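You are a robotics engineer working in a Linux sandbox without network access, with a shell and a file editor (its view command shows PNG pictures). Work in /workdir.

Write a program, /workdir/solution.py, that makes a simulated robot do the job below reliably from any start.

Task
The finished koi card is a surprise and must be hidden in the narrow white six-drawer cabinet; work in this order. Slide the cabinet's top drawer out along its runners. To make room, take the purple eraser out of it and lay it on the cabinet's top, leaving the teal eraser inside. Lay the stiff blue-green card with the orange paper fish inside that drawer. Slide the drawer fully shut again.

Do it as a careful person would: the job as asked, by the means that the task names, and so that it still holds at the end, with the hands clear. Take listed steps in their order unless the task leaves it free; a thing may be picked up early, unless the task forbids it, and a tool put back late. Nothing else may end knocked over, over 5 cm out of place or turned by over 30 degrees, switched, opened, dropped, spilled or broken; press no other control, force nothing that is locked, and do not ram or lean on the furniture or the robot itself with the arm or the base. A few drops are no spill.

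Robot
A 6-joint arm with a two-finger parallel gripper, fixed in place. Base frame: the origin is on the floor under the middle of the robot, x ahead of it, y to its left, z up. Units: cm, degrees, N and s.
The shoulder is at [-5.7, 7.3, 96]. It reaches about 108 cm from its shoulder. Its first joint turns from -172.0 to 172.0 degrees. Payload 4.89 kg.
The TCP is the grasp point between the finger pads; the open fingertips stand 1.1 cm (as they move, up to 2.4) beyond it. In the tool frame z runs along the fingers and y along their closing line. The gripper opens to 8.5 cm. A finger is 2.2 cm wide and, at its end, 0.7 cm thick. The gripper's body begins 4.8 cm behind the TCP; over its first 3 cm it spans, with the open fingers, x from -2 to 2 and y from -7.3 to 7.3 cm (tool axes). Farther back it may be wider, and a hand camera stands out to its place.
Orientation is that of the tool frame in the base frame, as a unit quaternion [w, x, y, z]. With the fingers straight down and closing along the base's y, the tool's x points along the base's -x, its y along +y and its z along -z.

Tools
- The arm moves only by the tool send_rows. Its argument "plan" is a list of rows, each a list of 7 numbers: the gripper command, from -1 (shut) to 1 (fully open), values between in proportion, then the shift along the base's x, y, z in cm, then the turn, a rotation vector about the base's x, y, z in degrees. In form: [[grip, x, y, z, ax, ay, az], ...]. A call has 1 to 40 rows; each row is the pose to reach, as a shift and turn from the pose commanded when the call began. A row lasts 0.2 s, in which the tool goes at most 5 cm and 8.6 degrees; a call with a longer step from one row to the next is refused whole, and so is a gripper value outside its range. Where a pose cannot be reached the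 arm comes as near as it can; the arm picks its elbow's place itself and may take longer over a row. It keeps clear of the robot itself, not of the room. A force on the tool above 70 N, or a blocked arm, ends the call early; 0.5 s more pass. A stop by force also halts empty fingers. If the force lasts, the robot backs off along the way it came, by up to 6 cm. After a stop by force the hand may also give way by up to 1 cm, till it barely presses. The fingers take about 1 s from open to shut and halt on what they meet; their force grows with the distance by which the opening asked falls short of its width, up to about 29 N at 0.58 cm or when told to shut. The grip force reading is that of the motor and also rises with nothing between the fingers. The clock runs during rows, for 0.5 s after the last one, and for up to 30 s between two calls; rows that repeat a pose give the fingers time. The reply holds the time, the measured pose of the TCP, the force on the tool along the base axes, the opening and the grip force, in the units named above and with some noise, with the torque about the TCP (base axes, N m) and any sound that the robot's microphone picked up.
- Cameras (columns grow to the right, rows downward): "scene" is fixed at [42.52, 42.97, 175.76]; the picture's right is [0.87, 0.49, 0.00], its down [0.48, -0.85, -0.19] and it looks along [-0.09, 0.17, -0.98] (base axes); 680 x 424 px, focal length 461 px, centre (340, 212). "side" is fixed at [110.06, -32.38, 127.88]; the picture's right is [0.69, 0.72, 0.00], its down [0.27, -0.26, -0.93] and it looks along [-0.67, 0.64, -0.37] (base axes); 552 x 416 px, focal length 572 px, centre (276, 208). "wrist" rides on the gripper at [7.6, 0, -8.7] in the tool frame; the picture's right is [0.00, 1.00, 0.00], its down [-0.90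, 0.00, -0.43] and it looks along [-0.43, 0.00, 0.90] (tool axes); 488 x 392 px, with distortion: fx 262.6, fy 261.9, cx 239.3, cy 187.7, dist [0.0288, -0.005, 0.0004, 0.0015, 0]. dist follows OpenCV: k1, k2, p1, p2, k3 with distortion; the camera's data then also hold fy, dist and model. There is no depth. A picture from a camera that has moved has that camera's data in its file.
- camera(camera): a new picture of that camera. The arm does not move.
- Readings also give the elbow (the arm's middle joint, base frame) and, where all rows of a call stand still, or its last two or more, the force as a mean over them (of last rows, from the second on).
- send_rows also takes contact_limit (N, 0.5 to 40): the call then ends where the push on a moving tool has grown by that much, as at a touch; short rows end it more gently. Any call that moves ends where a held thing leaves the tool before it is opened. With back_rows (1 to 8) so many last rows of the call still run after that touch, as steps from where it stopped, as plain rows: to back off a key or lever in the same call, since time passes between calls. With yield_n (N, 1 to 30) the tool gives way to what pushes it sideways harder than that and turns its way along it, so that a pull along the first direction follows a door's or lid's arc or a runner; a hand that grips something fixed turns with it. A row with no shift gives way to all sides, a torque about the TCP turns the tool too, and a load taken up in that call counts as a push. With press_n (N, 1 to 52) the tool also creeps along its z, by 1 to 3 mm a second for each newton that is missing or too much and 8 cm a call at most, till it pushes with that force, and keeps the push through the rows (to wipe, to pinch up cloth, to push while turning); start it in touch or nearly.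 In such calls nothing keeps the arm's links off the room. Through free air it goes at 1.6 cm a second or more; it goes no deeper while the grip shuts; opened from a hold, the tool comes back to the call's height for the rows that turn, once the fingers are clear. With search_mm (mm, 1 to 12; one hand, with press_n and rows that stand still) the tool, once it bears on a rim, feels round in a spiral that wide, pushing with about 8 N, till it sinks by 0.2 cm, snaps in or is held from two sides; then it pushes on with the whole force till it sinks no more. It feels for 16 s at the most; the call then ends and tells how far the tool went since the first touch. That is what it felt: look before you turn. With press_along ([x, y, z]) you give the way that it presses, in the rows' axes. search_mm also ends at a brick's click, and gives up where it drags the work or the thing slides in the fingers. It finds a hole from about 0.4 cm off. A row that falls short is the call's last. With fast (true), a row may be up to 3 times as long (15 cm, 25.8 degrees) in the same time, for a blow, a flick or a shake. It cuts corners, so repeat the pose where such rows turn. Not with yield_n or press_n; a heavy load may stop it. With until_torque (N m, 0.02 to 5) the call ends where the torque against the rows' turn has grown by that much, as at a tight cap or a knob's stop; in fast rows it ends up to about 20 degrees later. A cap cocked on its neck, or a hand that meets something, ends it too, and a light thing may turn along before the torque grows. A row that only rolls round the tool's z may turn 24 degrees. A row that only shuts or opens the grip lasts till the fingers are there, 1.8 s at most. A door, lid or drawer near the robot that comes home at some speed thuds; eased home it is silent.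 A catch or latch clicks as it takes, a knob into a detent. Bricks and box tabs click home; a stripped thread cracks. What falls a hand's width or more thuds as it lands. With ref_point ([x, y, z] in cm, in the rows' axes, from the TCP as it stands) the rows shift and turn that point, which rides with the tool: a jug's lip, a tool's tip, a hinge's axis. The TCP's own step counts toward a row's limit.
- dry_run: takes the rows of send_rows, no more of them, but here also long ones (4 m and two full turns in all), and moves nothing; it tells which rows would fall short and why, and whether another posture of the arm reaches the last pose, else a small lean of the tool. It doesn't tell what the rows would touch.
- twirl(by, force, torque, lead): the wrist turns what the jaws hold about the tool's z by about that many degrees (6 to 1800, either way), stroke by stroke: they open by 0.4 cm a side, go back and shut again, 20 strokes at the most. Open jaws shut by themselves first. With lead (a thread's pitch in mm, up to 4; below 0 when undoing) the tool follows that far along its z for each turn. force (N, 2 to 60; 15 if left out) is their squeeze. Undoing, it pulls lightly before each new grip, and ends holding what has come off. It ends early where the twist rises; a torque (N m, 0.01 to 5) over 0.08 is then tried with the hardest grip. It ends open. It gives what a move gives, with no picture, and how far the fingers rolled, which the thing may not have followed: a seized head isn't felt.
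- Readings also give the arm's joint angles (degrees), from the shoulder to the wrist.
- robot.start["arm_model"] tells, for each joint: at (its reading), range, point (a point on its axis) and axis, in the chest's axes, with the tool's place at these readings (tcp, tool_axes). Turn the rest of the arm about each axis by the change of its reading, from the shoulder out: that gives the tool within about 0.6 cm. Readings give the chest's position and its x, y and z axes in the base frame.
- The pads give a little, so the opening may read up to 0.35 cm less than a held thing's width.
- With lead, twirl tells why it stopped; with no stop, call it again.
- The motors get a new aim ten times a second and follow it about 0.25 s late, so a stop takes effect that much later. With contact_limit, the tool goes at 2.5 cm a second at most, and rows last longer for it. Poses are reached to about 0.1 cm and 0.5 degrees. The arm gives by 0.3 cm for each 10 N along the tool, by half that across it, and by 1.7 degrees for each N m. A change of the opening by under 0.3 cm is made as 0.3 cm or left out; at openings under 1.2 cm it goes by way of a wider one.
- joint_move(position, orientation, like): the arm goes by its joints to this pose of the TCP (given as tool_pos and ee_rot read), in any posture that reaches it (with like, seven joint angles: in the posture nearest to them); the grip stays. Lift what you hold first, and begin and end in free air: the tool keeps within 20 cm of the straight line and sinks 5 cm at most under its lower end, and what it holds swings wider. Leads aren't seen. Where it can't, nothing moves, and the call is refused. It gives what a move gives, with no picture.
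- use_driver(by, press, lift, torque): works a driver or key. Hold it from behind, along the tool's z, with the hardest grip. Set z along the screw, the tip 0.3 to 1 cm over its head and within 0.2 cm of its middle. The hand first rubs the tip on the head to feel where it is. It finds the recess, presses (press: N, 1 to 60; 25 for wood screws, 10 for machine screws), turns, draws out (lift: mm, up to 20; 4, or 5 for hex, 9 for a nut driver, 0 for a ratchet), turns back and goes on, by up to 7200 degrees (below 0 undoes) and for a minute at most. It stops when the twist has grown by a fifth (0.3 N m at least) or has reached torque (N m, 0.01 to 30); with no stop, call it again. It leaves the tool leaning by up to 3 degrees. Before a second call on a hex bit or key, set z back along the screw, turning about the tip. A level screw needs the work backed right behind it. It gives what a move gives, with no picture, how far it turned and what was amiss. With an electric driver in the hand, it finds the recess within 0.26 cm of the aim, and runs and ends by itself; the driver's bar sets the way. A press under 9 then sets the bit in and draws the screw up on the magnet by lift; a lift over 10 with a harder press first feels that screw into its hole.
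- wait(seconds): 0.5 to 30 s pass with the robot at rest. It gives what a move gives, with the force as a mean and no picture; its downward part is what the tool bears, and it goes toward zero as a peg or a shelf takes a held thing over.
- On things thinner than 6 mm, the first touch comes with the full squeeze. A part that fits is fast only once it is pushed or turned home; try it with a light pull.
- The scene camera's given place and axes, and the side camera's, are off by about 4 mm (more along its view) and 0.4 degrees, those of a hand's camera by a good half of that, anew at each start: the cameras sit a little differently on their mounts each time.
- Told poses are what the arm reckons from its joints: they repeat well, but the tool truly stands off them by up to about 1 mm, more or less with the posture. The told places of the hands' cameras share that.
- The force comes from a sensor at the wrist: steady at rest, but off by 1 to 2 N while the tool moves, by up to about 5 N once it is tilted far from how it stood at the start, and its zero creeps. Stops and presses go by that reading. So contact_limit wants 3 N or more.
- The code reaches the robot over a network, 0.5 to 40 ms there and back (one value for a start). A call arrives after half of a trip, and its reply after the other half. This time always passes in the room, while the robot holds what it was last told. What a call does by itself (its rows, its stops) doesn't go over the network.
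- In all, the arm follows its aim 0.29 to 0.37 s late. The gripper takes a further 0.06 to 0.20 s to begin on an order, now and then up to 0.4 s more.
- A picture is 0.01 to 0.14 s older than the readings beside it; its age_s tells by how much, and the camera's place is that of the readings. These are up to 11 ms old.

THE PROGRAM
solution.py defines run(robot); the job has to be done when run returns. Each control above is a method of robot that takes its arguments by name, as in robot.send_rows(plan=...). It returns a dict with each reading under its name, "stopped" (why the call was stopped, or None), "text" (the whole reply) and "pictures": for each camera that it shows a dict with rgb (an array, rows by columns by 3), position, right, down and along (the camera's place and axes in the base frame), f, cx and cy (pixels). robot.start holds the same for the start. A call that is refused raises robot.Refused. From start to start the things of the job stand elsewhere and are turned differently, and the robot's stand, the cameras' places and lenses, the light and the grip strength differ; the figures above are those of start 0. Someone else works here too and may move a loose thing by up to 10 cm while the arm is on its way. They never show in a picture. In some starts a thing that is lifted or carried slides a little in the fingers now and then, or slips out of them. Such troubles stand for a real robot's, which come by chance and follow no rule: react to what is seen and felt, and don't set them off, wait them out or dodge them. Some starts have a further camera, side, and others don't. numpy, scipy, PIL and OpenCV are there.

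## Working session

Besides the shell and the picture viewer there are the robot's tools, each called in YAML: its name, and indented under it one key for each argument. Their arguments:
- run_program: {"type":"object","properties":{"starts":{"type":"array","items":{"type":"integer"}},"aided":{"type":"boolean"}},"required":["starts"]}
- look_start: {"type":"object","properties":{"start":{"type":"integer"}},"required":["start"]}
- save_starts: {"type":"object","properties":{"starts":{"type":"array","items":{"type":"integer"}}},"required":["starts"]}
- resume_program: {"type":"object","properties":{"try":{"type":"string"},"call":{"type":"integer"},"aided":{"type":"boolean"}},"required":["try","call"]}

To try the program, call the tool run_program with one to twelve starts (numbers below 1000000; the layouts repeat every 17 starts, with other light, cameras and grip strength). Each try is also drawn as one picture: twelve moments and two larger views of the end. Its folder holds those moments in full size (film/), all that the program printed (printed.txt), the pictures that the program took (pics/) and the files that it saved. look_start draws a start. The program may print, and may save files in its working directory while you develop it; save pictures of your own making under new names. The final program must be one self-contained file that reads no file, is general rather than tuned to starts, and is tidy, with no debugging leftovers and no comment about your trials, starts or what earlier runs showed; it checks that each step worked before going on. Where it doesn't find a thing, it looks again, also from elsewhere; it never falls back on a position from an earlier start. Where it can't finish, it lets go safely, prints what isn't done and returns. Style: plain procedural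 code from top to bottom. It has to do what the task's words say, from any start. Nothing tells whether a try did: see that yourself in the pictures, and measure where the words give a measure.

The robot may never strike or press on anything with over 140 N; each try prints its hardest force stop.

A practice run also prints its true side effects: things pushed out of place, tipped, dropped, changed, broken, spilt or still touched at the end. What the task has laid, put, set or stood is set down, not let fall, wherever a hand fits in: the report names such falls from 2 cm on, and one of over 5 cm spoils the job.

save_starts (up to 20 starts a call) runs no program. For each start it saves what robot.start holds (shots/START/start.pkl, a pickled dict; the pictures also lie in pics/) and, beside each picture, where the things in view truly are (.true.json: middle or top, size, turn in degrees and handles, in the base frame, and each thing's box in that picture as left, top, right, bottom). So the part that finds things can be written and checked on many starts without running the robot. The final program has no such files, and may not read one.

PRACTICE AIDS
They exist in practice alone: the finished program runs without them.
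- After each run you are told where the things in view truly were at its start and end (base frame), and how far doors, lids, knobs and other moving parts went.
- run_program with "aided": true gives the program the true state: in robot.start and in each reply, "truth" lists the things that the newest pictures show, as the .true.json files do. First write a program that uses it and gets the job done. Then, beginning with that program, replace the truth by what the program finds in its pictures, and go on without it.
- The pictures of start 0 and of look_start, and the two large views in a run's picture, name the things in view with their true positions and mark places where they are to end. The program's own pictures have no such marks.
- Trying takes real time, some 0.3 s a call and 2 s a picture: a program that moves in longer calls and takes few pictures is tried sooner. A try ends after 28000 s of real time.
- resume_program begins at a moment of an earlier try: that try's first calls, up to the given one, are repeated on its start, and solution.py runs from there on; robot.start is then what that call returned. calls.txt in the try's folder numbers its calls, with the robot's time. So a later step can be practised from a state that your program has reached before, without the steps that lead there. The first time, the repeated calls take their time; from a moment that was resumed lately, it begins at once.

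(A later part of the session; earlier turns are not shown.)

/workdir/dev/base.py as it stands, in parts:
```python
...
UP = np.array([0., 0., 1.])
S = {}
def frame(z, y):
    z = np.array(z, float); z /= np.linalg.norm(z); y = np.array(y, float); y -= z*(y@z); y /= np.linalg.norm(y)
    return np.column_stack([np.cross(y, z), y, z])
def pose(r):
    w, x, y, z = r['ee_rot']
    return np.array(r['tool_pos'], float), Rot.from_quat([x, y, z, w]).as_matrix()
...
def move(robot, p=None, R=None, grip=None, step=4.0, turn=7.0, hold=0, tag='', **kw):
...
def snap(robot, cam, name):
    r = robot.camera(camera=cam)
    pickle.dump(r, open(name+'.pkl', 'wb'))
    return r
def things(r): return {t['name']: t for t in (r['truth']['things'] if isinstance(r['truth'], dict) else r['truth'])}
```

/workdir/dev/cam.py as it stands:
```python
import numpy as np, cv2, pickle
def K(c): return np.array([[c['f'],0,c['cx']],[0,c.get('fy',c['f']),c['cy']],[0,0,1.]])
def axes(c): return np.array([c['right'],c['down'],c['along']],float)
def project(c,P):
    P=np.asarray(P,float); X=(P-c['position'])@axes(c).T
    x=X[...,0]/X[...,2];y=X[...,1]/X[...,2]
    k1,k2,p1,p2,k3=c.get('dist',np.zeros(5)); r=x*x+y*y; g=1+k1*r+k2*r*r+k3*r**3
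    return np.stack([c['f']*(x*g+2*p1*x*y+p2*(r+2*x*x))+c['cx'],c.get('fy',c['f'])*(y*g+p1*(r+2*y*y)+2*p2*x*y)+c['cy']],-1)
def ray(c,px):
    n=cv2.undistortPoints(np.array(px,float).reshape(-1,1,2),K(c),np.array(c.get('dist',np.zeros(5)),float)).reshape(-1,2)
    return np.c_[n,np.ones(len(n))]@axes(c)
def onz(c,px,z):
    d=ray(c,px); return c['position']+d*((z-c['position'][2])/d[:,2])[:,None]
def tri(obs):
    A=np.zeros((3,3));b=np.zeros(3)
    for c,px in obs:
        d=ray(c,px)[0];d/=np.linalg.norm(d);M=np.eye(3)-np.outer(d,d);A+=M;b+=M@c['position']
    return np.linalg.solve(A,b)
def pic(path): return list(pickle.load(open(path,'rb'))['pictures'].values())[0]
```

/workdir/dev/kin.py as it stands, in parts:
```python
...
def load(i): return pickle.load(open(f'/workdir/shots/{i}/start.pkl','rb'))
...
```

run_program:
  starts: [9,10,11,13,14,15,16]
  aided: true

```text
start 9: the program ran to its end; ended at 38 s after 14 calls; force stops 0; side effects: none; picture: runs/005_start9/film.png
truly, at the start (base frame, cm): top paper cabinet drawer middle [32.0, 87.9, 62.6], slid to 0.0 (shut 0.0, open 36.5); paper cabinet top top [32.0, 97.1, 72.0], turned 0.0 degrees; koi slider card middle [37.1, 84.4, 72.2], turned 101.0 degrees
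truly, at the end (base frame, cm): top paper cabinet drawer middle [32.0, 52.5, 62.6], slid to 35.39 (shut 0.0, open 36.5); eraser middle [28.6, 63.4, 60.5], turned -142.0 degrees; paper cabinet top top [32.0, 97.1, 72.0], turned 0.0 degrees; koi slider card middle [37.1, 84.4, 72.2], turned 101.0 degrees; top paper cabinet drawer inside top [32.0, 60.8, 59.9], turned 0.0 degrees; paper koi middle [37.5, 80.3, 72.5], slid to 0.0 (shut 0.0, open 8.6); eraser middle [39.0, 67.8, 60.5], turned -25.0 degrees; stamp platform middle [72.5, 61.5, 79.1], turned 0.0 degrees; stamp platform lid middle [72.5, 73.4, 89.4], turned to 105.0 degrees (shut -1.0, open 105.0)
truly, parts that move: top paper cabinet drawer slides from 0 (shut) to 365 (open) mm: 0 at the start, 0 to 353.9 on the way, 353.9 at the end; paper koi slides from 0 (shut) to 86 (open) mm: 0 at the start, 0 to 0 on the way, 0 at the end; stamp platform lid turns from -1 (shut) to 105 (open) degrees: 105 at the start, 105 to 105 on the way, 105 at the end; second paper cabinet drawer slides from 0 (shut) to 365 (open) mm: 0 at the start, 0 to 0 on the way, 0 at the end; third paper cabinet drawer slides from 0 (shut) to 365 (open) mm: 0 at the start, 0 to 0 on the way, 0 at the end; fourth paper cabinet drawer slides from 0 (shut) to 365 (open) mm: 0 at the start, 0 to 0 on the way, 0 at the end
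ERASER -3.4 -11.2 38
ERASER 7.0 -6.8 -25

start 10: the program ran to its end; ended at 36 s after 14 calls; force stops 0; side effects: none; picture: runs/005_start10/film.png
truly, at the start (base frame, cm): top paper cabinet drawer middle [32.0, 87.9, 62.6], slid to 0.0 (shut 0.0, open 36.5); paper cabinet top top [32.0, 97.1, 72.0], turned 0.0 degrees; koi slider card middle [31.9, 91.9, 72.2], turned -154.0 degrees
truly, at the end (base frame, cm): top paper cabinet drawer middle [32.0, 52.5, 62.6], slid to 35.44 (shut 0.0, open 36.5); eraser middle [37.8, 55.5, 60.5], turned 101.0 degrees; paper cabinet top top [32.0, 97.1, 72.0], turned 0.0 degrees; koi slider card middle [31.9, 91.9, 72.2], turned -154.0 degrees; top paper cabinet drawer inside top [32.0, 60.8, 59.9], turned 0.0 degrees; eraser middle [34.7, 71.6, 60.5], turned -26.0 degrees; paper koi middle [35.7, 93.4, 72.5], slid to 0.0 (shut 0.0, open 8.6); stamp platform middle [72.5, 61.5, 79.1], turned 0.0 degrees; stamp platform lid middle [72.5, 73.4, 89.4], turned to 105.0 degrees (shut -1.0, open 105.0)
truly, parts that move: top paper cabinet drawer slides from 0 (shut) to 365 (open) mm: 0 at the start, 0 to 354.4 on the way, 354.4 at the end; paper koi slides from 0 (shut) to 86 (open) mm: 0 at the start, 0 to 0 on the way, 0 at the end; stamp platform lid turns from -1 (shut) to 105 (open) degrees: 105 at the start, 105 to 105 on the way, 105 at the end; second paper cabinet drawer slides from 0 (shut) to 365 (open) mm: 0 at the start, 0 to 0 on the way, 0 at the end; third paper cabinet drawer slides from 0 (shut) to 365 (open) mm: 0 at the start, 0 to 0 on the way, 0 at the end; fourth paper cabinet drawer slides from 0 (shut) to 365 (open) mm: 0 at the start, 0 to 0 on the way, 0 at the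 end
ERASER 5.8 -19.1 -79
ERASER 2.7 -3.0 -26

start 11: the program ran to its end; ended at 38 s after 14 calls; force stops 0; side effects: none; picture: runs/005_start11/film.png
truly, at the start (base frame, cm): top paper cabinet drawer middle [32.0, 87.9, 62.6], slid to 0.0 (shut 0.0, open 36.5); paper cabinet top top [32.0, 97.1, 72.0], turned 0.0 degrees; koi slider card middle [43.2, 93.7, 72.2], turned -65.0 degrees
truly, at the end (base frame, cm): top paper cabinet drawer middle [32.0, 52.6, 62.6], slid to 35.33 (shut 0.0, open 36.5); eraser middle [31.0, 58.4, 60.5], turned 180.0 degrees; paper cabinet top top [32.0, 97.1, 72.0], turned 0.0 degrees; koi slider card middle [43.2, 93.7, 72.2], turned -65.0 degrees; top paper cabinet drawer inside top [32.0, 60.9, 59.9], turned 0.0 degrees; eraser middle [34.8, 71.7, 60.5], turned -25.0 degrees; stamp platform middle [72.5, 61.5, 79.1], turned 0.0 degrees; paper koi middle [41.8, 97.6, 72.5], slid to 0.0 (shut 0.0, open 8.6); stamp platform lid middle [72.5, 73.4, 89.4], turned to 105.0 degrees (shut -1.0, open 105.0)
truly, parts that move: top paper cabinet drawer slides from 0 (shut) to 365 (open) mm: 0 at the start, 0 to 353.3 on the way, 353.3 at the end; paper koi slides from 0 (shut) to 86 (open) mm: 0 at the start, 0 to 0 on the way, 0 at the end; stamp platform lid turns from -1 (shut) to 105 (open) degrees: 105 at the start, 105 to 105 on the way, 105 at the end; second paper cabinet drawer slides from 0 (shut) to 365 (open) mm: 0 at the start, 0 to 0 on the way, 0 at the end; third paper cabinet drawer slides from 0 (shut) to 365 (open) mm: 0 at the start, 0 to 0 on the way, 0 at the end; fourth paper cabinet drawer slides from 0 (shut) to 365 (open) mm: 0 at the start, 0 to 0 on the way, 0 at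 the end
ERASER -1.0 -16.2 0
ERASER 2.8 -2.9 -25

start 13: the program ran to its end; ended at 36 s after 14 calls; force stops 0; side effects: none; picture: runs/005_start13/film.png
truly, at the start (base frame, cm): top paper cabinet drawer middle [32.0, 82.9, 62.6], slid to 0.0 (shut 0.0, open 36.5); paper cabinet top top [32.0, 92.1, 72.0], turned 0.0 degrees; koi slider card middle [30.7, 76.0, 72.2], turned -67.0 degrees; stamp platform middle [72.5, 56.5, 79.1], turned 0.0 degrees; paper koi middle [29.4, 79.9, 72.5], slid to 0.0 (shut 0.0, open 8.6); stamp platform lid middle [72.5, 68.4, 89.4], turned to 105.0 degrees (shut -1.0, open 105.0)
truly, at the end (base frame, cm): top paper cabinet drawer middle [32.0, 47.5, 62.6], slid to 35.4 (shut 0.0, open 36.5); eraser middle [33.9, 46.1, 60.5], turned 16.0 degrees; paper cabinet top top [32.0, 92.1, 72.0], turned 0.0 degrees; koi slider card middle [30.7, 76.0, 72.2], turned -67.0 degrees; top paper cabinet drawer inside top [32.0, 55.8, 59.9], turned 0.0 degrees; eraser middle [32.8, 66.6, 60.5], turned -25.0 degrees; paper koi middle [29.4, 79.9, 72.5], slid to 0.0 (shut 0.0, open 8.6); stamp platform middle [72.5, 56.5, 79.1], turned 0.0 degrees; stamp platform lid middle [72.5, 68.4, 89.4], turned to 105.0 degrees (shut -1.0, open 105.0)
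truly, parts that move: top paper cabinet drawer slides from 0 (shut) to 365 (open) mm: 0 at the start, 0 to 354 on the way, 354 at the end; paper koi slides from 0 (shut) to 86 (open) mm: 0 at the start, 0 to 0 on the way, 0 at the end; stamp platform lid turns from -1 (shut) to 105 (open) degrees: 105 at the start, 105 to 105 on the way, 105 at the end; second paper cabinet drawer slides from 0 (shut) to 365 (open) mm: 0 at the start, 0 to 0 on the way, 0 at the end; third paper cabinet drawer slides from 0 (shut) to 365 (open) mm: 0 at the start, 0 to 0 on the way, 0 at the end; fourth paper cabinet drawer slides from 0 (shut) to 365 (open) mm: 0 at the start, 0 to 0 on the way, 0 at the end
ERASER 1.9 -23.5 16
ERASER 0.8 -3.0 -25

start 14: the program ran to its end; ended at 36 s after 14 calls; force stops 0; side effects: none; picture: runs/005_start14/film.png
truly, at the start (base frame, cm): top paper cabinet drawer middle [37.0, 82.9, 62.6], slid to 0.0 (shut 0.0, open 36.5); paper cabinet top top [37.0, 92.1, 72.0], turned 0.0 degrees; koi slider card middle [40.8, 81.5, 72.2], turned 67.0 degrees
truly, at the end (base frame, cm): top paper cabinet drawer middle [37.0, 47.6, 62.6], slid to 35.28 (shut 0.0, open 36.5); eraser middle [29.8, 48.6, 60.5], turned 165.0 degrees; paper cabinet top top [37.0, 92.1, 72.0], turned 0.0 degrees; koi slider card middle [40.8, 81.5, 72.2], turned 67.0 degrees; top paper cabinet drawer inside top [37.0, 55.9, 59.9], turned 0.0 degrees; paper koi middle [38.9, 77.9, 72.5], slid to 0.0 (shut 0.0, open 8.6); eraser middle [38.6, 66.7, 60.5], turned -26.0 degrees; stamp platform middle [77.5, 56.5, 79.1], turned 0.0 degrees; stamp platform lid middle [77.5, 68.4, 89.4], turned to 105.0 degrees (shut -1.0, open 105.0)
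truly, parts that move: top paper cabinet drawer slides from 0 (shut) to 365 (open) mm: 0 at the start, 0 to 352.8 on the way, 352.8 at the end; paper koi slides from 0 (shut) to 86 (open) mm: 0 at the start, 0 to 0 on the way, 0 at the end; stamp platform lid turns from -1 (shut) to 105 (open) degrees: 105 at the start, 105 to 105 on the way, 105 at the end; second paper cabinet drawer slides from 0 (shut) to 365 (open) mm: 0 at the start, 0 to 0 on the way, 0 at the end; third paper cabinet drawer slides from 0 (shut) to 365 (open) mm: 0 at the start, 0 to 0 on the way, 0 at the end; fourth paper cabinet drawer slides from 0 (shut) to 365 (open) mm: 0 at the start, 0 to 0 on the way, 0 at the end
ERASER -7.2 -21.0 -15
ERASER 1.6 -2.9 -26

start 15: the program ran to its end; ended at 36 s after 14 calls; force stops 0; side effects: none; picture: runs/005_start15/film.png
truly, at the start (base frame, cm): top paper cabinet drawer middle [32.0, 87.9, 62.6], slid to 0.0 (shut 0.0, open 36.5); paper cabinet top top [32.0, 97.1, 72.0], turned 0.0 degrees; koi slider card middle [32.4, 89.0, 72.2], turned 10.0 degrees
truly, at the end (base frame, cm): top paper cabinet drawer middle [32.0, 52.5, 62.6], slid to 35.45 (shut 0.0, open 36.5); eraser middle [33.0, 62.4, 60.5], turned -49.0 degrees; paper cabinet top top [32.0, 97.1, 72.0], turned 0.0 degrees; koi slider card middle [32.4, 89.0, 72.2], turned 10.0 degrees; top paper cabinet drawer inside top [32.0, 60.7, 59.9], turned 0.0 degrees; eraser middle [39.0, 74.7, 60.5], turned -25.0 degrees; paper koi middle [28.3, 88.6, 72.5], slid to 0.0 (shut 0.0, open 8.6); stamp platform middle [72.5, 61.5, 79.1], turned 0.0 degrees; stamp platform lid middle [72.5, 73.4, 89.4], turned to 105.0 degrees (shut -1.0, open 105.0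)
truly, parts that move: top paper cabinet drawer slides from 0 (shut) to 365 (open) mm: 0 at the start, 0 to 354.5 on the way, 354.5 at the end; paper koi slides from 0 (shut) to 86 (open) mm: 0 at the start, 0 to 0 on the way, 0 at the end; stamp platform lid turns from -1 (shut) to 105 (open) degrees: 105 at the start, 105 to 105 on the way, 105 at the end; second paper cabinet drawer slides from 0 (shut) to 365 (open) mm: 0 at the start, 0 to 0 on the way, 0 at the end; third paper cabinet drawer slides from 0 (shut) to 365 (open) mm: 0 at the start, 0 to 0 on the way, 0 at the end; fourth paper cabinet drawer slides from 0 (shut) to 365 (open) mm: 0 at the start, 0 to 0 on the way, 0 at the end
ERASER 1.0 -12.2 -49
ERASER 7.0 0.1 -25

start 16: the program ran to its end; ended at 36 s after 14 calls; force stops 0; side effects: none; picture: runs/005_start16/film.png
truly, at the start (base frame, cm): top paper cabinet drawer middle [32.0, 77.9, 62.6], slid to 0.0 (shut 0.0, open 36.5); paper cabinet top top [32.0, 87.1, 72.0], turned 0.0 degrees; koi slider card middle [42.8, 70.7, 72.2], turned 0.0 degrees; stamp platform middle [72.5, 51.5, 79.1], turned 0.0 degrees
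truly, at the end (base frame, cm): top paper cabinet drawer middle [32.0, 44.1, 62.6], slid to 33.84 (shut 0.0, open 36.5); eraser middle [27.9, 50.7, 60.5], turned 144.0 degrees; paper cabinet top top [32.0, 87.1, 72.0], turned 0.0 degrees; koi slider card middle [42.8, 70.7, 72.2], turned 0.0 degrees; top paper cabinet drawer inside top [32.0, 52.4, 59.9], turned 0.0 degrees; paper koi middle [38.7, 71.0, 72.5], slid to 0.0 (shut 0.0, open 8.6); eraser middle [39.0, 58.7, 60.5], turned -25.0 degrees; stamp platform middle [72.5, 51.5, 79.1], turned 0.0 degrees; stamp platform lid middle [72.5, 63.4, 89.4], turned to 105.0 degrees (shut -1.0, open 105.0)
truly, parts that move: top paper cabinet drawer slides from 0 (shut) to 365 (open) mm: 0 at the start, 0 to 338.4 on the way, 338.4 at the end; paper koi slides from 0 (shut) to 86 (open) mm: 0 at the start, 0 to 0 on the way, 0 at the end; stamp platform lid turns from -1 (shut) to 105 (open) degrees: 105 at the start, 105 to 105 on the way, 105 at the end; second paper cabinet drawer slides from 0 (shut) to 365 (open) mm: 0 at the start, 0 to 0 on the way, 0 at the end; third paper cabinet drawer slides from 0 (shut) to 365 (open) mm: 0 at the start, 0 to 0 on the way, 0 at the end; fourth paper cabinet drawer slides from 0 (shut) to 365 (open) mm: 0 at the start, 0 to 0 on the way, 0 at the end
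ERASER -4.1 -13.9 -36
ERASER 7.0 -5.9 -25
```

```bash
cd /workdir; mkdir -p data; for d in runs/00[345]_start*; do n=${d##*start}; for f in top handle drawer scene_open; do cp $d/$f.pkl data/${f}_$n.pkl; done; done; cd dev; python3 - <<'E'
from cam import *
ims=[pic(f'/workdir/data/drawer_{i}.pkl')['rgb'][0:330,90:390].copy() for i in range(17)]
for i,im in enumerate(ims): cv2.putText(im,str(i),(5,25),0,0.9,(255,0,0),2)
ims.append(ims[0]*0)
cv2.imwrite('/workdir/pics/a.png',np.vstack([np.hstack(ims[6*r:6*r+6]) for r in range(3)])[:,:,::-1])
E
```

```text
(no output)
```

View /workdir/pics/a.png

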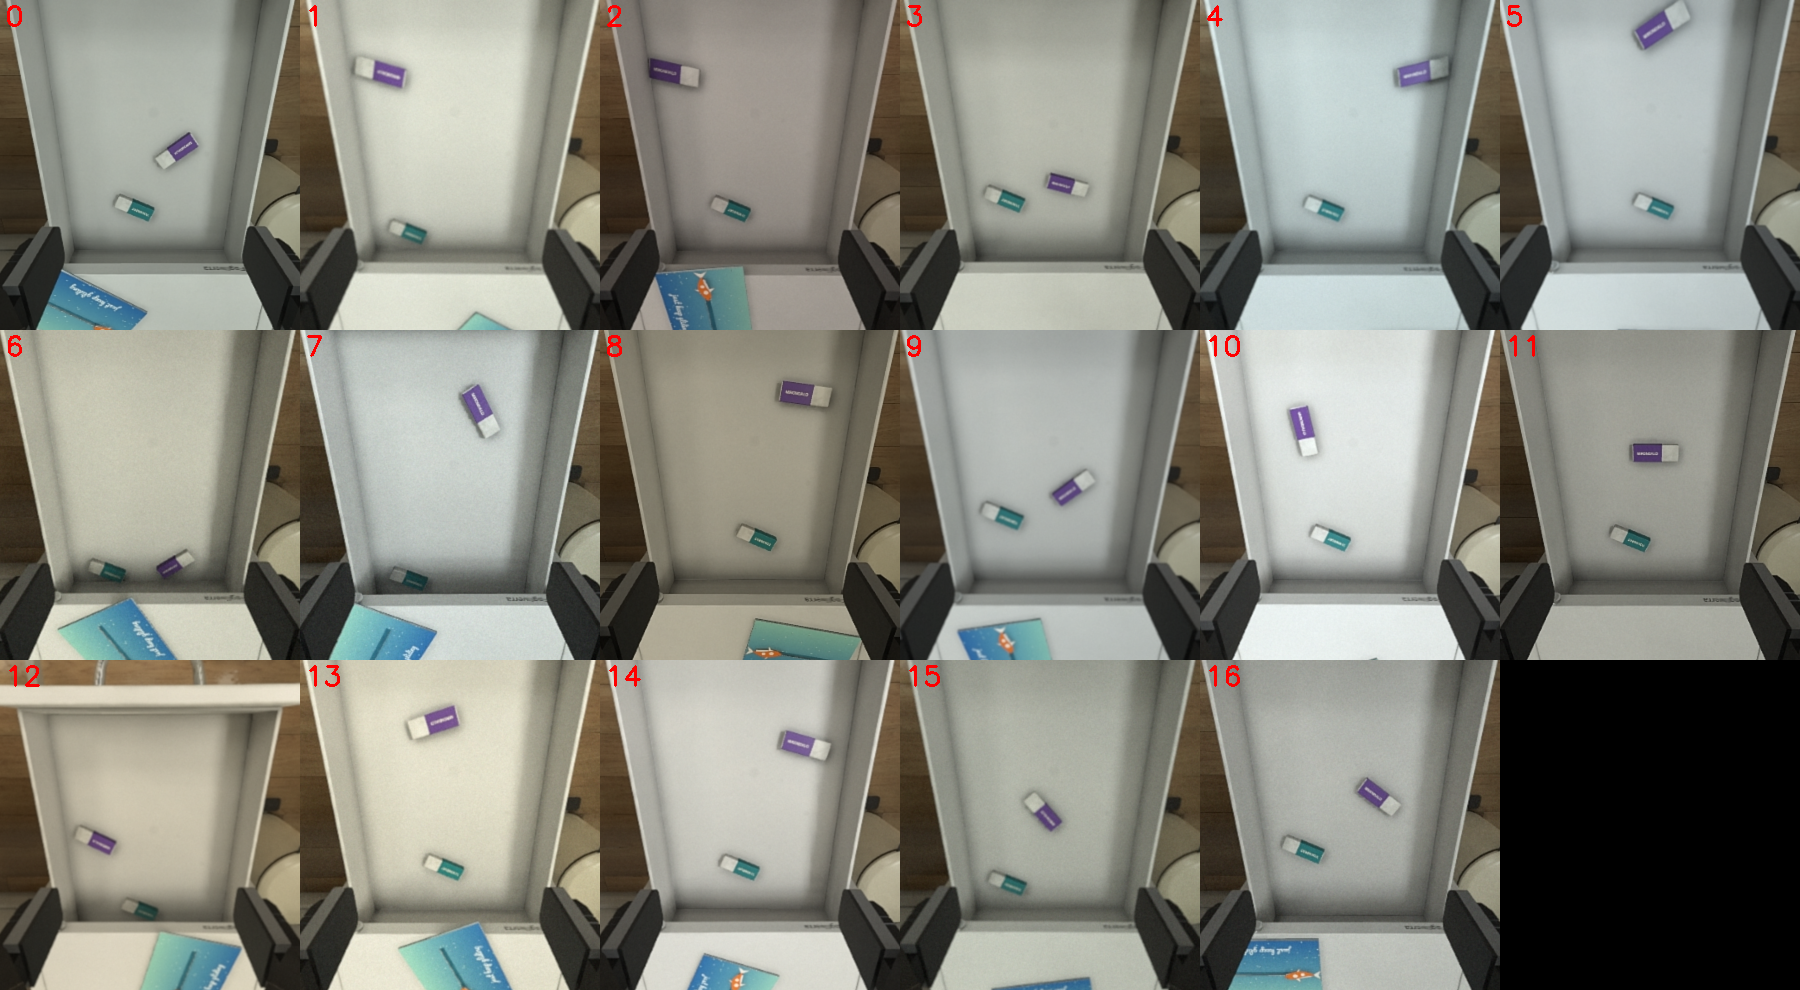

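```bash
cd /workdir; cat dev/base.py > solution.py; cat >> solution.py <<'E'
def quat(R):
    x, y, z, w = Rot.from_matrix(R).as_quat(); return [float(w), float(x), float(y), float(z)]
def dry(robot, poses):
    p0, R0 = pose(S['r'])
    return robot.dry_run(plan=[[0.0, *map(float, p-p0), *map(float, np.degrees(Rot.from_matrix(R@R0.T).as_rotvec()))] for p, R in poses])
def run(robot):
    S['r'] = robot.start; S['g'] = 1
    c = robot.start['pictures']['side']; a = c['along']*[1, 1, 0]; a /= np.linalg.norm(a)
    p = c['position']+62*a; p[2] = c['position'][2]-25
    b = np.cross(a, UP)
    for n, y, g in [('a', a, 8.5), ('b', b, 8.5), ('c', b, 3.5), ('d', b, 0)]:
        move(robot, p, frame(-UP, y), grip=g, hold=5, tag=n); snap(robot, 'side', 'hand_'+n)
    T = things(robot.start)
    d = T['top paper cabinet drawer']; h = np.array(d['handles'][0]); v = -np.array(d['axis']); v /= np.linalg.norm(v); u = np.cross(v, UP)
    h = np.array([27, 60.6, 64.4])
    def tool(t, y):
        t = np.radians(t); return frame(v*np.sin(t)-UP*np.cos(t), y)
    move(robot, h+[0, -5, 25], tool(30, v), tag='x')
    for t in (30, 24):
      for lean in (0, 10, 20, 30):
        R = tool(t, v); R = Rot.from_rotvec(R[:, 1]*np.radians(lean)).as_matrix()@R
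        g = h-0.8*R[:, 2]
        r = dry(robot, [(g, R)]+[(g-k*v, R) for k in (24, 27, 30, 33, 36.4)]+[(g-36.4*v+4*UP, R)])
        print(t, lean, R[:, 2], r['text'][:700] if (t, lean) == (30, 0) else r['text'][:150], list(r))
    move(robot, [32, 50, 100], tool(0, v), tag='x')
    R = tool(90, UP)
    try:
        r = robot.joint_move(position=[32, 60, 98], orientation=quat(R), like=[45, 30, 0, 110, 80, -45, 90]); print(r['text'])
    except robot.Refused as e: print('refused', e)
E
```

```text
(no output)
```

run_program:
  starts: [7]
  aided: true

```text
start 7: the program ran to its end; ended at 19 s after 19 calls; force stops 0; side effects: none; picture: runs/006_start7/film.png
truly, at the start (base frame, cm): top paper cabinet drawer middle [27.0, 82.9, 62.6], slid to 0.0 (shut 0.0, open 36.5); paper cabinet top top [27.0, 92.1, 72.0], turned 0.0 degrees; koi slider card middle [36.7, 77.6, 72.2], turned -117.0 degrees
truly, at the end (base frame, cm): top paper cabinet drawer middle [27.0, 82.9, 62.6], slid to 0.0 (shut 0.0, open 36.5); paper cabinet top top [27.0, 92.1, 72.0], turned 0.0 degrees; koi slider card middle [36.7, 77.6, 72.2], turned -117.0 degrees; paper koi middle [38.9, 81.1, 72.5], slid to 0.0 (shut 0.0, open 8.6); stamp platform lid middle [67.5, 68.4, 89.4], turned to 105.0 degrees (shut -1.0, open 105.0); stamp platform middle [67.5, 56.5, 79.1], turned 0.0 degrees; plywood square middle [59.0, 85.0, 78.2], turned 3.0 degrees
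truly, parts that move: top paper cabinet drawer slides from 0 (shut) to 365 (open) mm: 0 at the start, 0 to 0 on the way, 0 at the end; paper koi slides from 0 (shut) to 86 (open) mm: 0 at the start, 0 to 0 on the way, 0 at the end; stamp platform lid turns from -1 (shut) to 105 (open) degrees: 105 at the start, 105 to 105 on the way, 105 at the end
35, 26.27, 83.96] F [-0.2, 0.2, 0.5] M [-0.03, -0.05, -0.01] w 8.52 0.1 q [21.4, 3.9, 0.0, 136.5, 140.3, 90.0, -12.1] stop None []
b t 7.1 p [36.36, 26.27, 83.88] F [-0.1, -0.6, 0.6] M [0.08, -0.01, 0.0] w 8.52 0.2 q [21.3, 4.0, 0.0, 136.6, 140.5, 89.9, 77.9] stop None []
c t 9.0 p [36.39, 26.26, 83.99] F [0.0, -0.2, 0.0] M [0.03, -0.01, -0.01] w 3.52 0.1 q [21.4, 3.9, 0.0, 136.5, 140.3, 90.1, 78.0] stop None []
d t 10.8 p [36.38, 26.25, 83.9] F [-0.3, -0.3, 0.3] M [0.05, -0.02, 0.01] w 0.0 20.2 q [21.4, 4.0, 0.0, 136.5, 140.5, 90.1, 78.0] stop None []
x t 13.5 p [26.98, 55.57, 89.43] F [0.4, 0.9, -0.5] M [-0.06, 0.02, -0.01] w 0.0 19.5 q [48.2, 16.8, 0.0, 123.9, 164.3, 70.6, 52.1] stop None []
30 0 [ 0.    0.5  -0.87] would fall short: row 4, 5, 6, 7 (row 4: the arm would meet the robot's body; short by 2.8 cm and 0.0 degrees; another posture of the arm reaches the last pose) ['stopped', 'text', 'would fall short', 'truth', 'pictures']
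30 10 [-0.17  0.49 -0.85] would fall short: row 6 (row 6: the arm would meet the robot's body; short by 2.0 cm and 0.0 degrees; another posture of the arm reaches the last pose ['stopped', 'text', 'would fall short', 'truth', 'pictures']
30 20 [-0.34  0.47 -0.81] every row is in reach ['stopped', 'text', 'every row is in reach', 'truth', 'pictures']
30 30 [-0.5   0.43 -0.75] every row is in reach ['stopped', 'text', 'every row is in reach', 'truth', 'pictures']
24 0 [ 0.    0.41 -0.91] would fall short: row 5, 6, 7 (row 5: the arm would meet the robot's body; short by 2.6 cm and 0.0 degrees; no clear posture reaches the last pose fro ['stopped', 'text', 'would fall short', 'truth', 'pictures']
24 10 [-0.17  0.4  -0.9 ] every row is in reach ['stopped', 'text', 'every row is in reach', 'truth', 'pictures']
24 20 [-0.34  0.38 -0.86] every row is in reach ['stopped', 'text', 'every row is in reach', 'truth', 'pictures']
24 30 [-0.5   0.35 -0.79] every row is in reach ['stopped', 'text', 'every row is in reach', 'truth', 'pictures']
x t 15.3 p [32.0, 50.0, 100.05] F [-0.3, 0.0, 0.2] M [-0.01, -0.04, 0.0] w 0.0 19.7 q [48.7, 10.6, 0.0, 99.6, 110.4, 89.7, 48.7] stop None []
time_s: 18.9
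tool_pos: [32.05, 59.96, 98.0]
ee_rot: [-0.002, -0.001, 0.706, 0.708]
force: [2.3, 1.5, 2.4]
moment: [-0.36, -0.08, 0.25]
gripper_width: 0.0
finger_force: 20.5
joint angles: [36.2, 20.2, 0.0, 115.3, 45.5, -36.1, -89.8]
elbow: [17.39, 9.2, 135.92]
chest position: [-0.01, -0.02, 95.99]
chest axes: [[1.0, 0.0, 0.0], [0.0, 1.0, 0.0], [0.0, 0.0, 1.0]]
```

```bash
cd /workdir/dev; python3 - <<'E'
from cam import *
from scipy.spatial.transform import Rotation as Rot
out=[]
for n,ax in [('a',0),('b',1),('c',1),('d',1)]:
    r=pickle.load(open(f'/workdir/runs/006_start7/hand_{n}.pkl','rb')); c=r['pictures']['side']
    w,x,y,z=r['ee_rot'];R=Rot.from_quat([x,y,z,w]).as_matrix();p=np.array(r['tool_pos'])
    s=20; A,B=np.meshgrid(np.arange(-11,11,1/s),np.arange(-32,4,1/s))
    P=p+A[...,None]*R[:,ax]+B[...,None]*R[:,2]
    m=project(c,P).astype(np.float32); im=cv2.remap(c['rgb'],m[...,0],m[...,1],cv2.INTER_CUBIC)
    im=(255*(im/255.)**0.55).astype(np.uint8)
    for k in range(-10,11,2): cv2.line(im,((k+11)*s,0),((k+11)*s,im.shape[0]),(255,0,0) if k==0 else (255,255,0),1); cv2.putText(im,str(k),((k+11)*s+2,12),0,.4,(255,0,0))
    for k in range(-30,4,2): cv2.line(im,(0,(k+32)*s),(im.shape[1],(k+32)*s),(255,0,0) if k==0 else (255,255,0),1); cv2.putText(im,str(k),(2,(k+32)*s-2),0,.4,(255,0,0))
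    out.append(im)
cv2.imwrite('/workdir/pics/a.png',np.hstack(out)[:,:,::-1])
E
```

```text
Traceback (most recent call last):
  File "<stdin>", line 6, in <module>
KeyError: 'ee_rot'
```

View /workdir/pics/a.png

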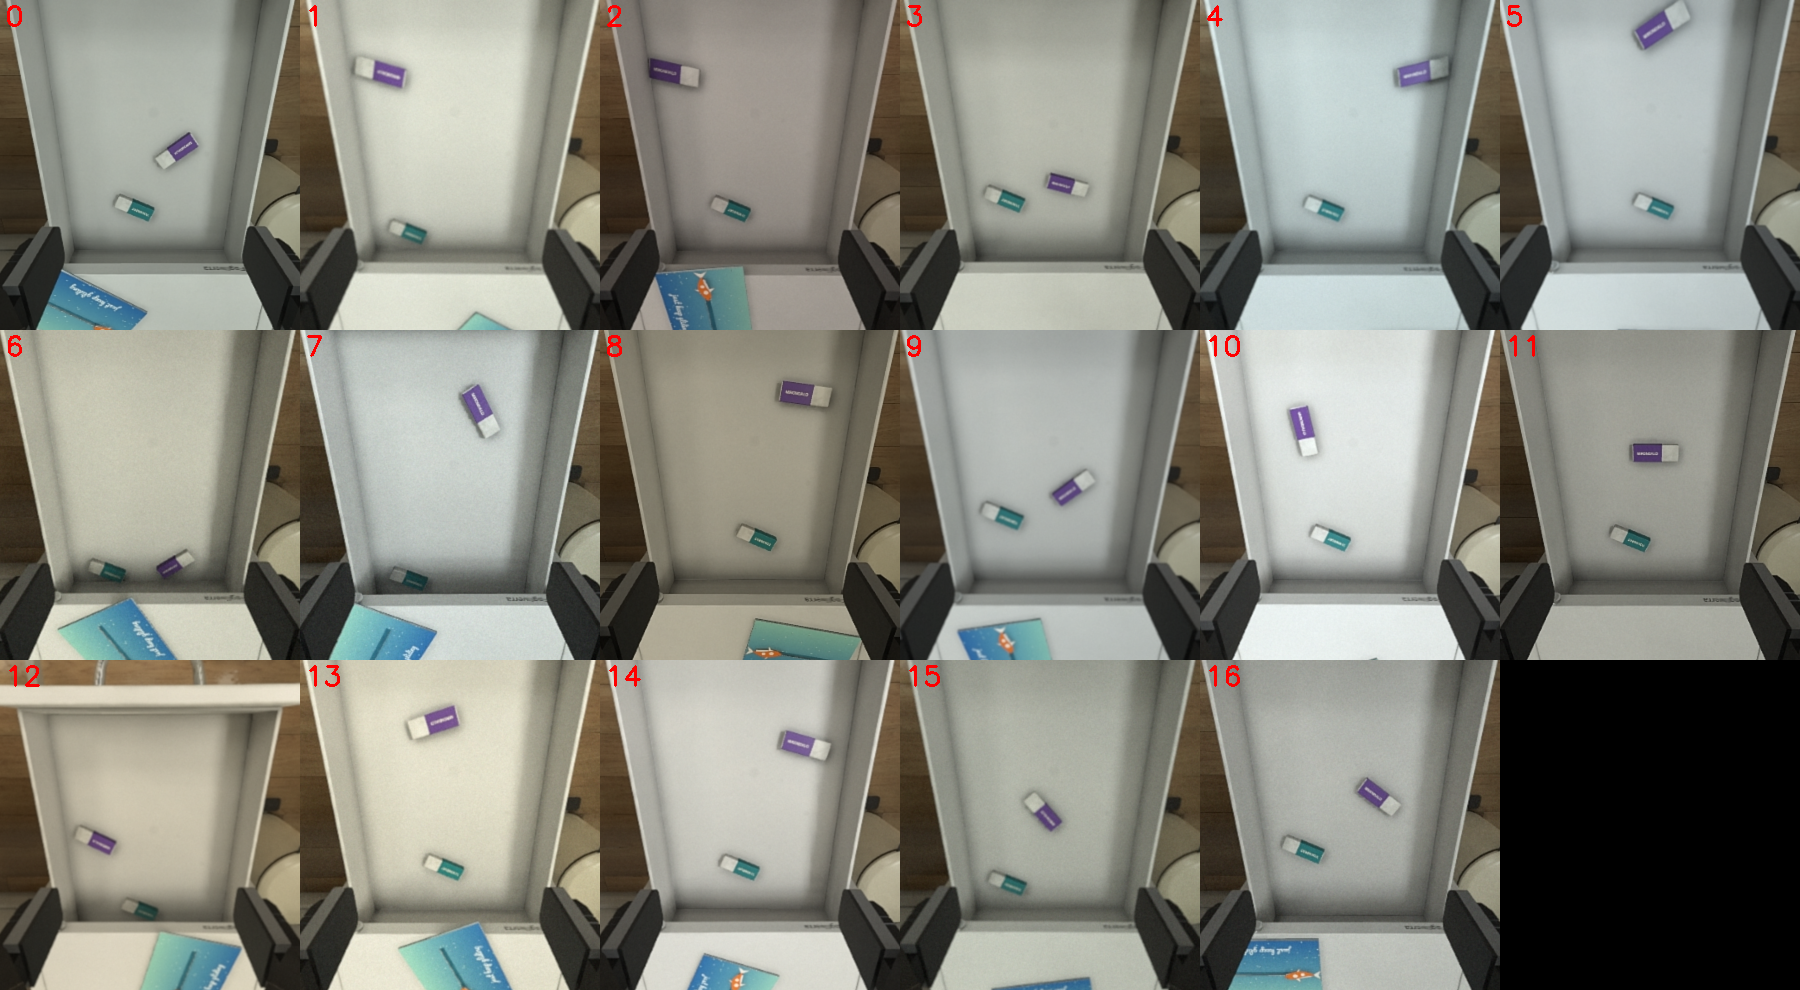

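```bash
cd /workdir/dev; python3 - <<'E'
from cam import *
from kin import frame
out=[]
for n,ax in [('a',0),('b',1),('c',1),('d',1)]:
    r=pickle.load(open(f'/workdir/runs/006_start7/hand_{n}.pkl','rb')); c=r['pictures']['side']
    if n=='a': print(r.keys(), r['text'])
    a=c['along']*[1,1,0];a/=np.linalg.norm(a);b=np.cross(a,[0,0,1]); p=np.array([36.36,26.27,83.93]); R=frame([0,0,-1],a if n=='a' else b)
    s=18; A,B=np.meshgrid(np.arange(-11,11,1/s),np.arange(-32,4,1/s))
    P=p+A[...,None]*R[:,ax]+B[...,None]*R[:,2]
    m=project(c,P).astype(np.float32); im=cv2.remap(c['rgb'],m[...,0],m[...,1],cv2.INTER_CUBIC)
    im=(255*(im/255.)**0.55).astype(np.uint8)
    for k in range(-10,11,2): cv2.line(im,((k+11)*s,0),((k+11)*s,im.shape[0]),(255,0,0) if k==0 else (255,255,0),1); cv2.putText(im,str(k),((k+11)*s+2,12),0,.4,(255,0,0))
    for k in range(-30,4,2): cv2.line(im,(0,(k+32)*s),(im.shape[1],(k+32)*s),(255,0,0) if k==0 else (255,255,0),1); cv2.putText(im,str(k),(2,(k+32)*s-2),0,.4,(255,0,0))
    out.append(im)
cv2.imwrite('/workdir/pics/hand.png',np.hstack(out)[:,:,::-1])
E
```

```text
dict_keys(['stopped', 'text', 'taken', 'truth', 'pictures']) taken
```

View /workdir/pics/hand.png

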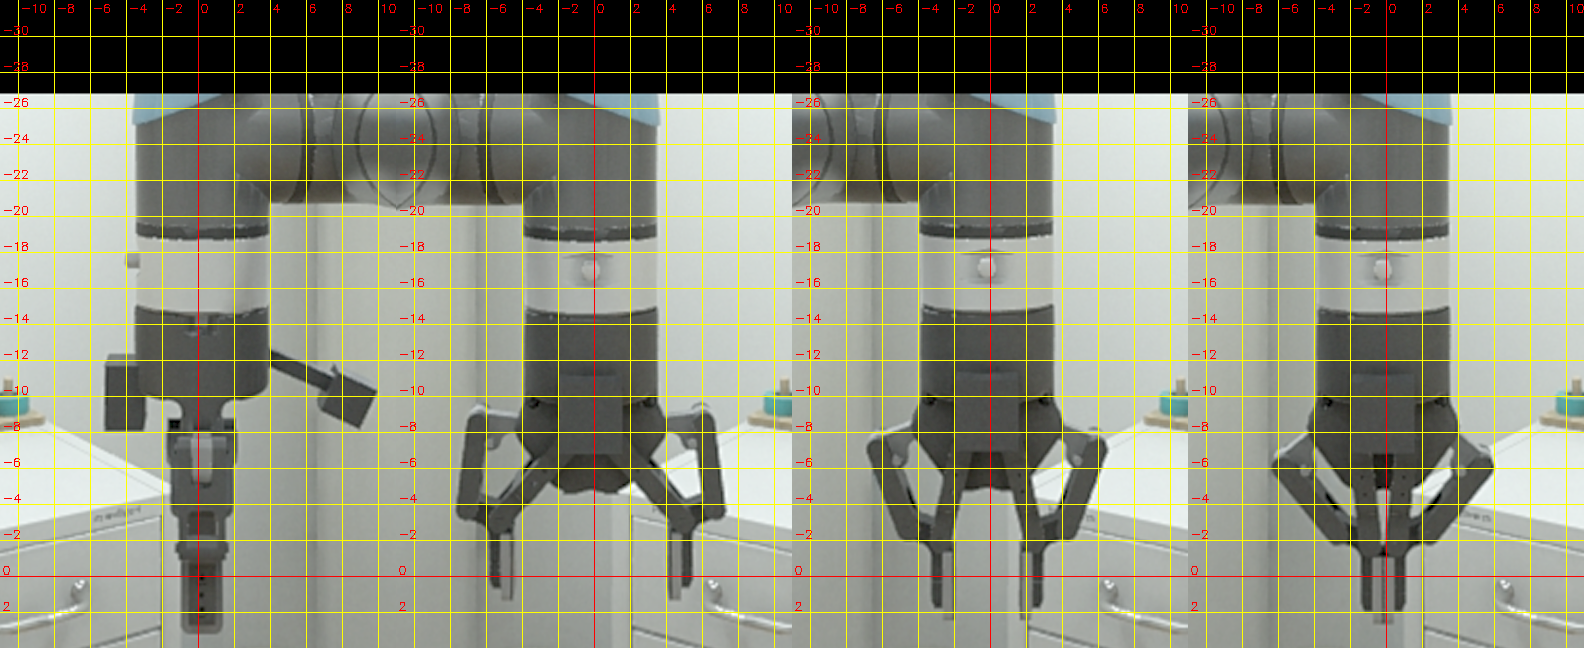

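```bash
cd /workdir/dev; python3 - <<'E'
from cam import *
def box(im,c,lo,hi,o,s,col):
    import itertools
    C=np.array(list(itertools.product(*zip(lo,hi))),float)+o
    for i in range(8):
        for j in range(i):
            if bin(i^j).count('1')==1:
                p=project(c,np.linspace(C[i],C[j],12)); cv2.polylines(im,[((p+0.5)*s*16-8).astype(np.int32)],False,col,1,cv2.LINE_AA,4)
out=[]
for f,crop in [('v10',(70,30,410,370)),('s10',(190,200,460,416))]:
    c=pic(f'/workdir/runs/002_start1/{f}.pkl'); s=2.4 if f=='v10' else 3.4
    im=cv2.resize(c['rgb'],None,fx=s,fy=s,interpolation=cv2.INTER_CUBIC); o=np.array([32,69.6,0]); d=29.21
    box(im,c,[-13,2-d,59.9],[13,41.2-d,68],o,s,(255,0,0))
    box(im,c,[-15,-d,58.6],[15,1.6-d,69.5],o,s,(0,0,255))
    box(im,c,[-17,0,69.7],[17,45,72],o,s,(0,160,0))
    x0,y0,x1,y1=[int(k*s) for k in crop]; im=im[y0:y1,x0:x1]; out.append(np.pad(im,((0,830-im.shape[0]),(0,0),(0,0))))
cv2.imwrite('/workdir/pics/model.png',np.hstack(out)[:,:,::-1])
E
```

```text
(no output)
```

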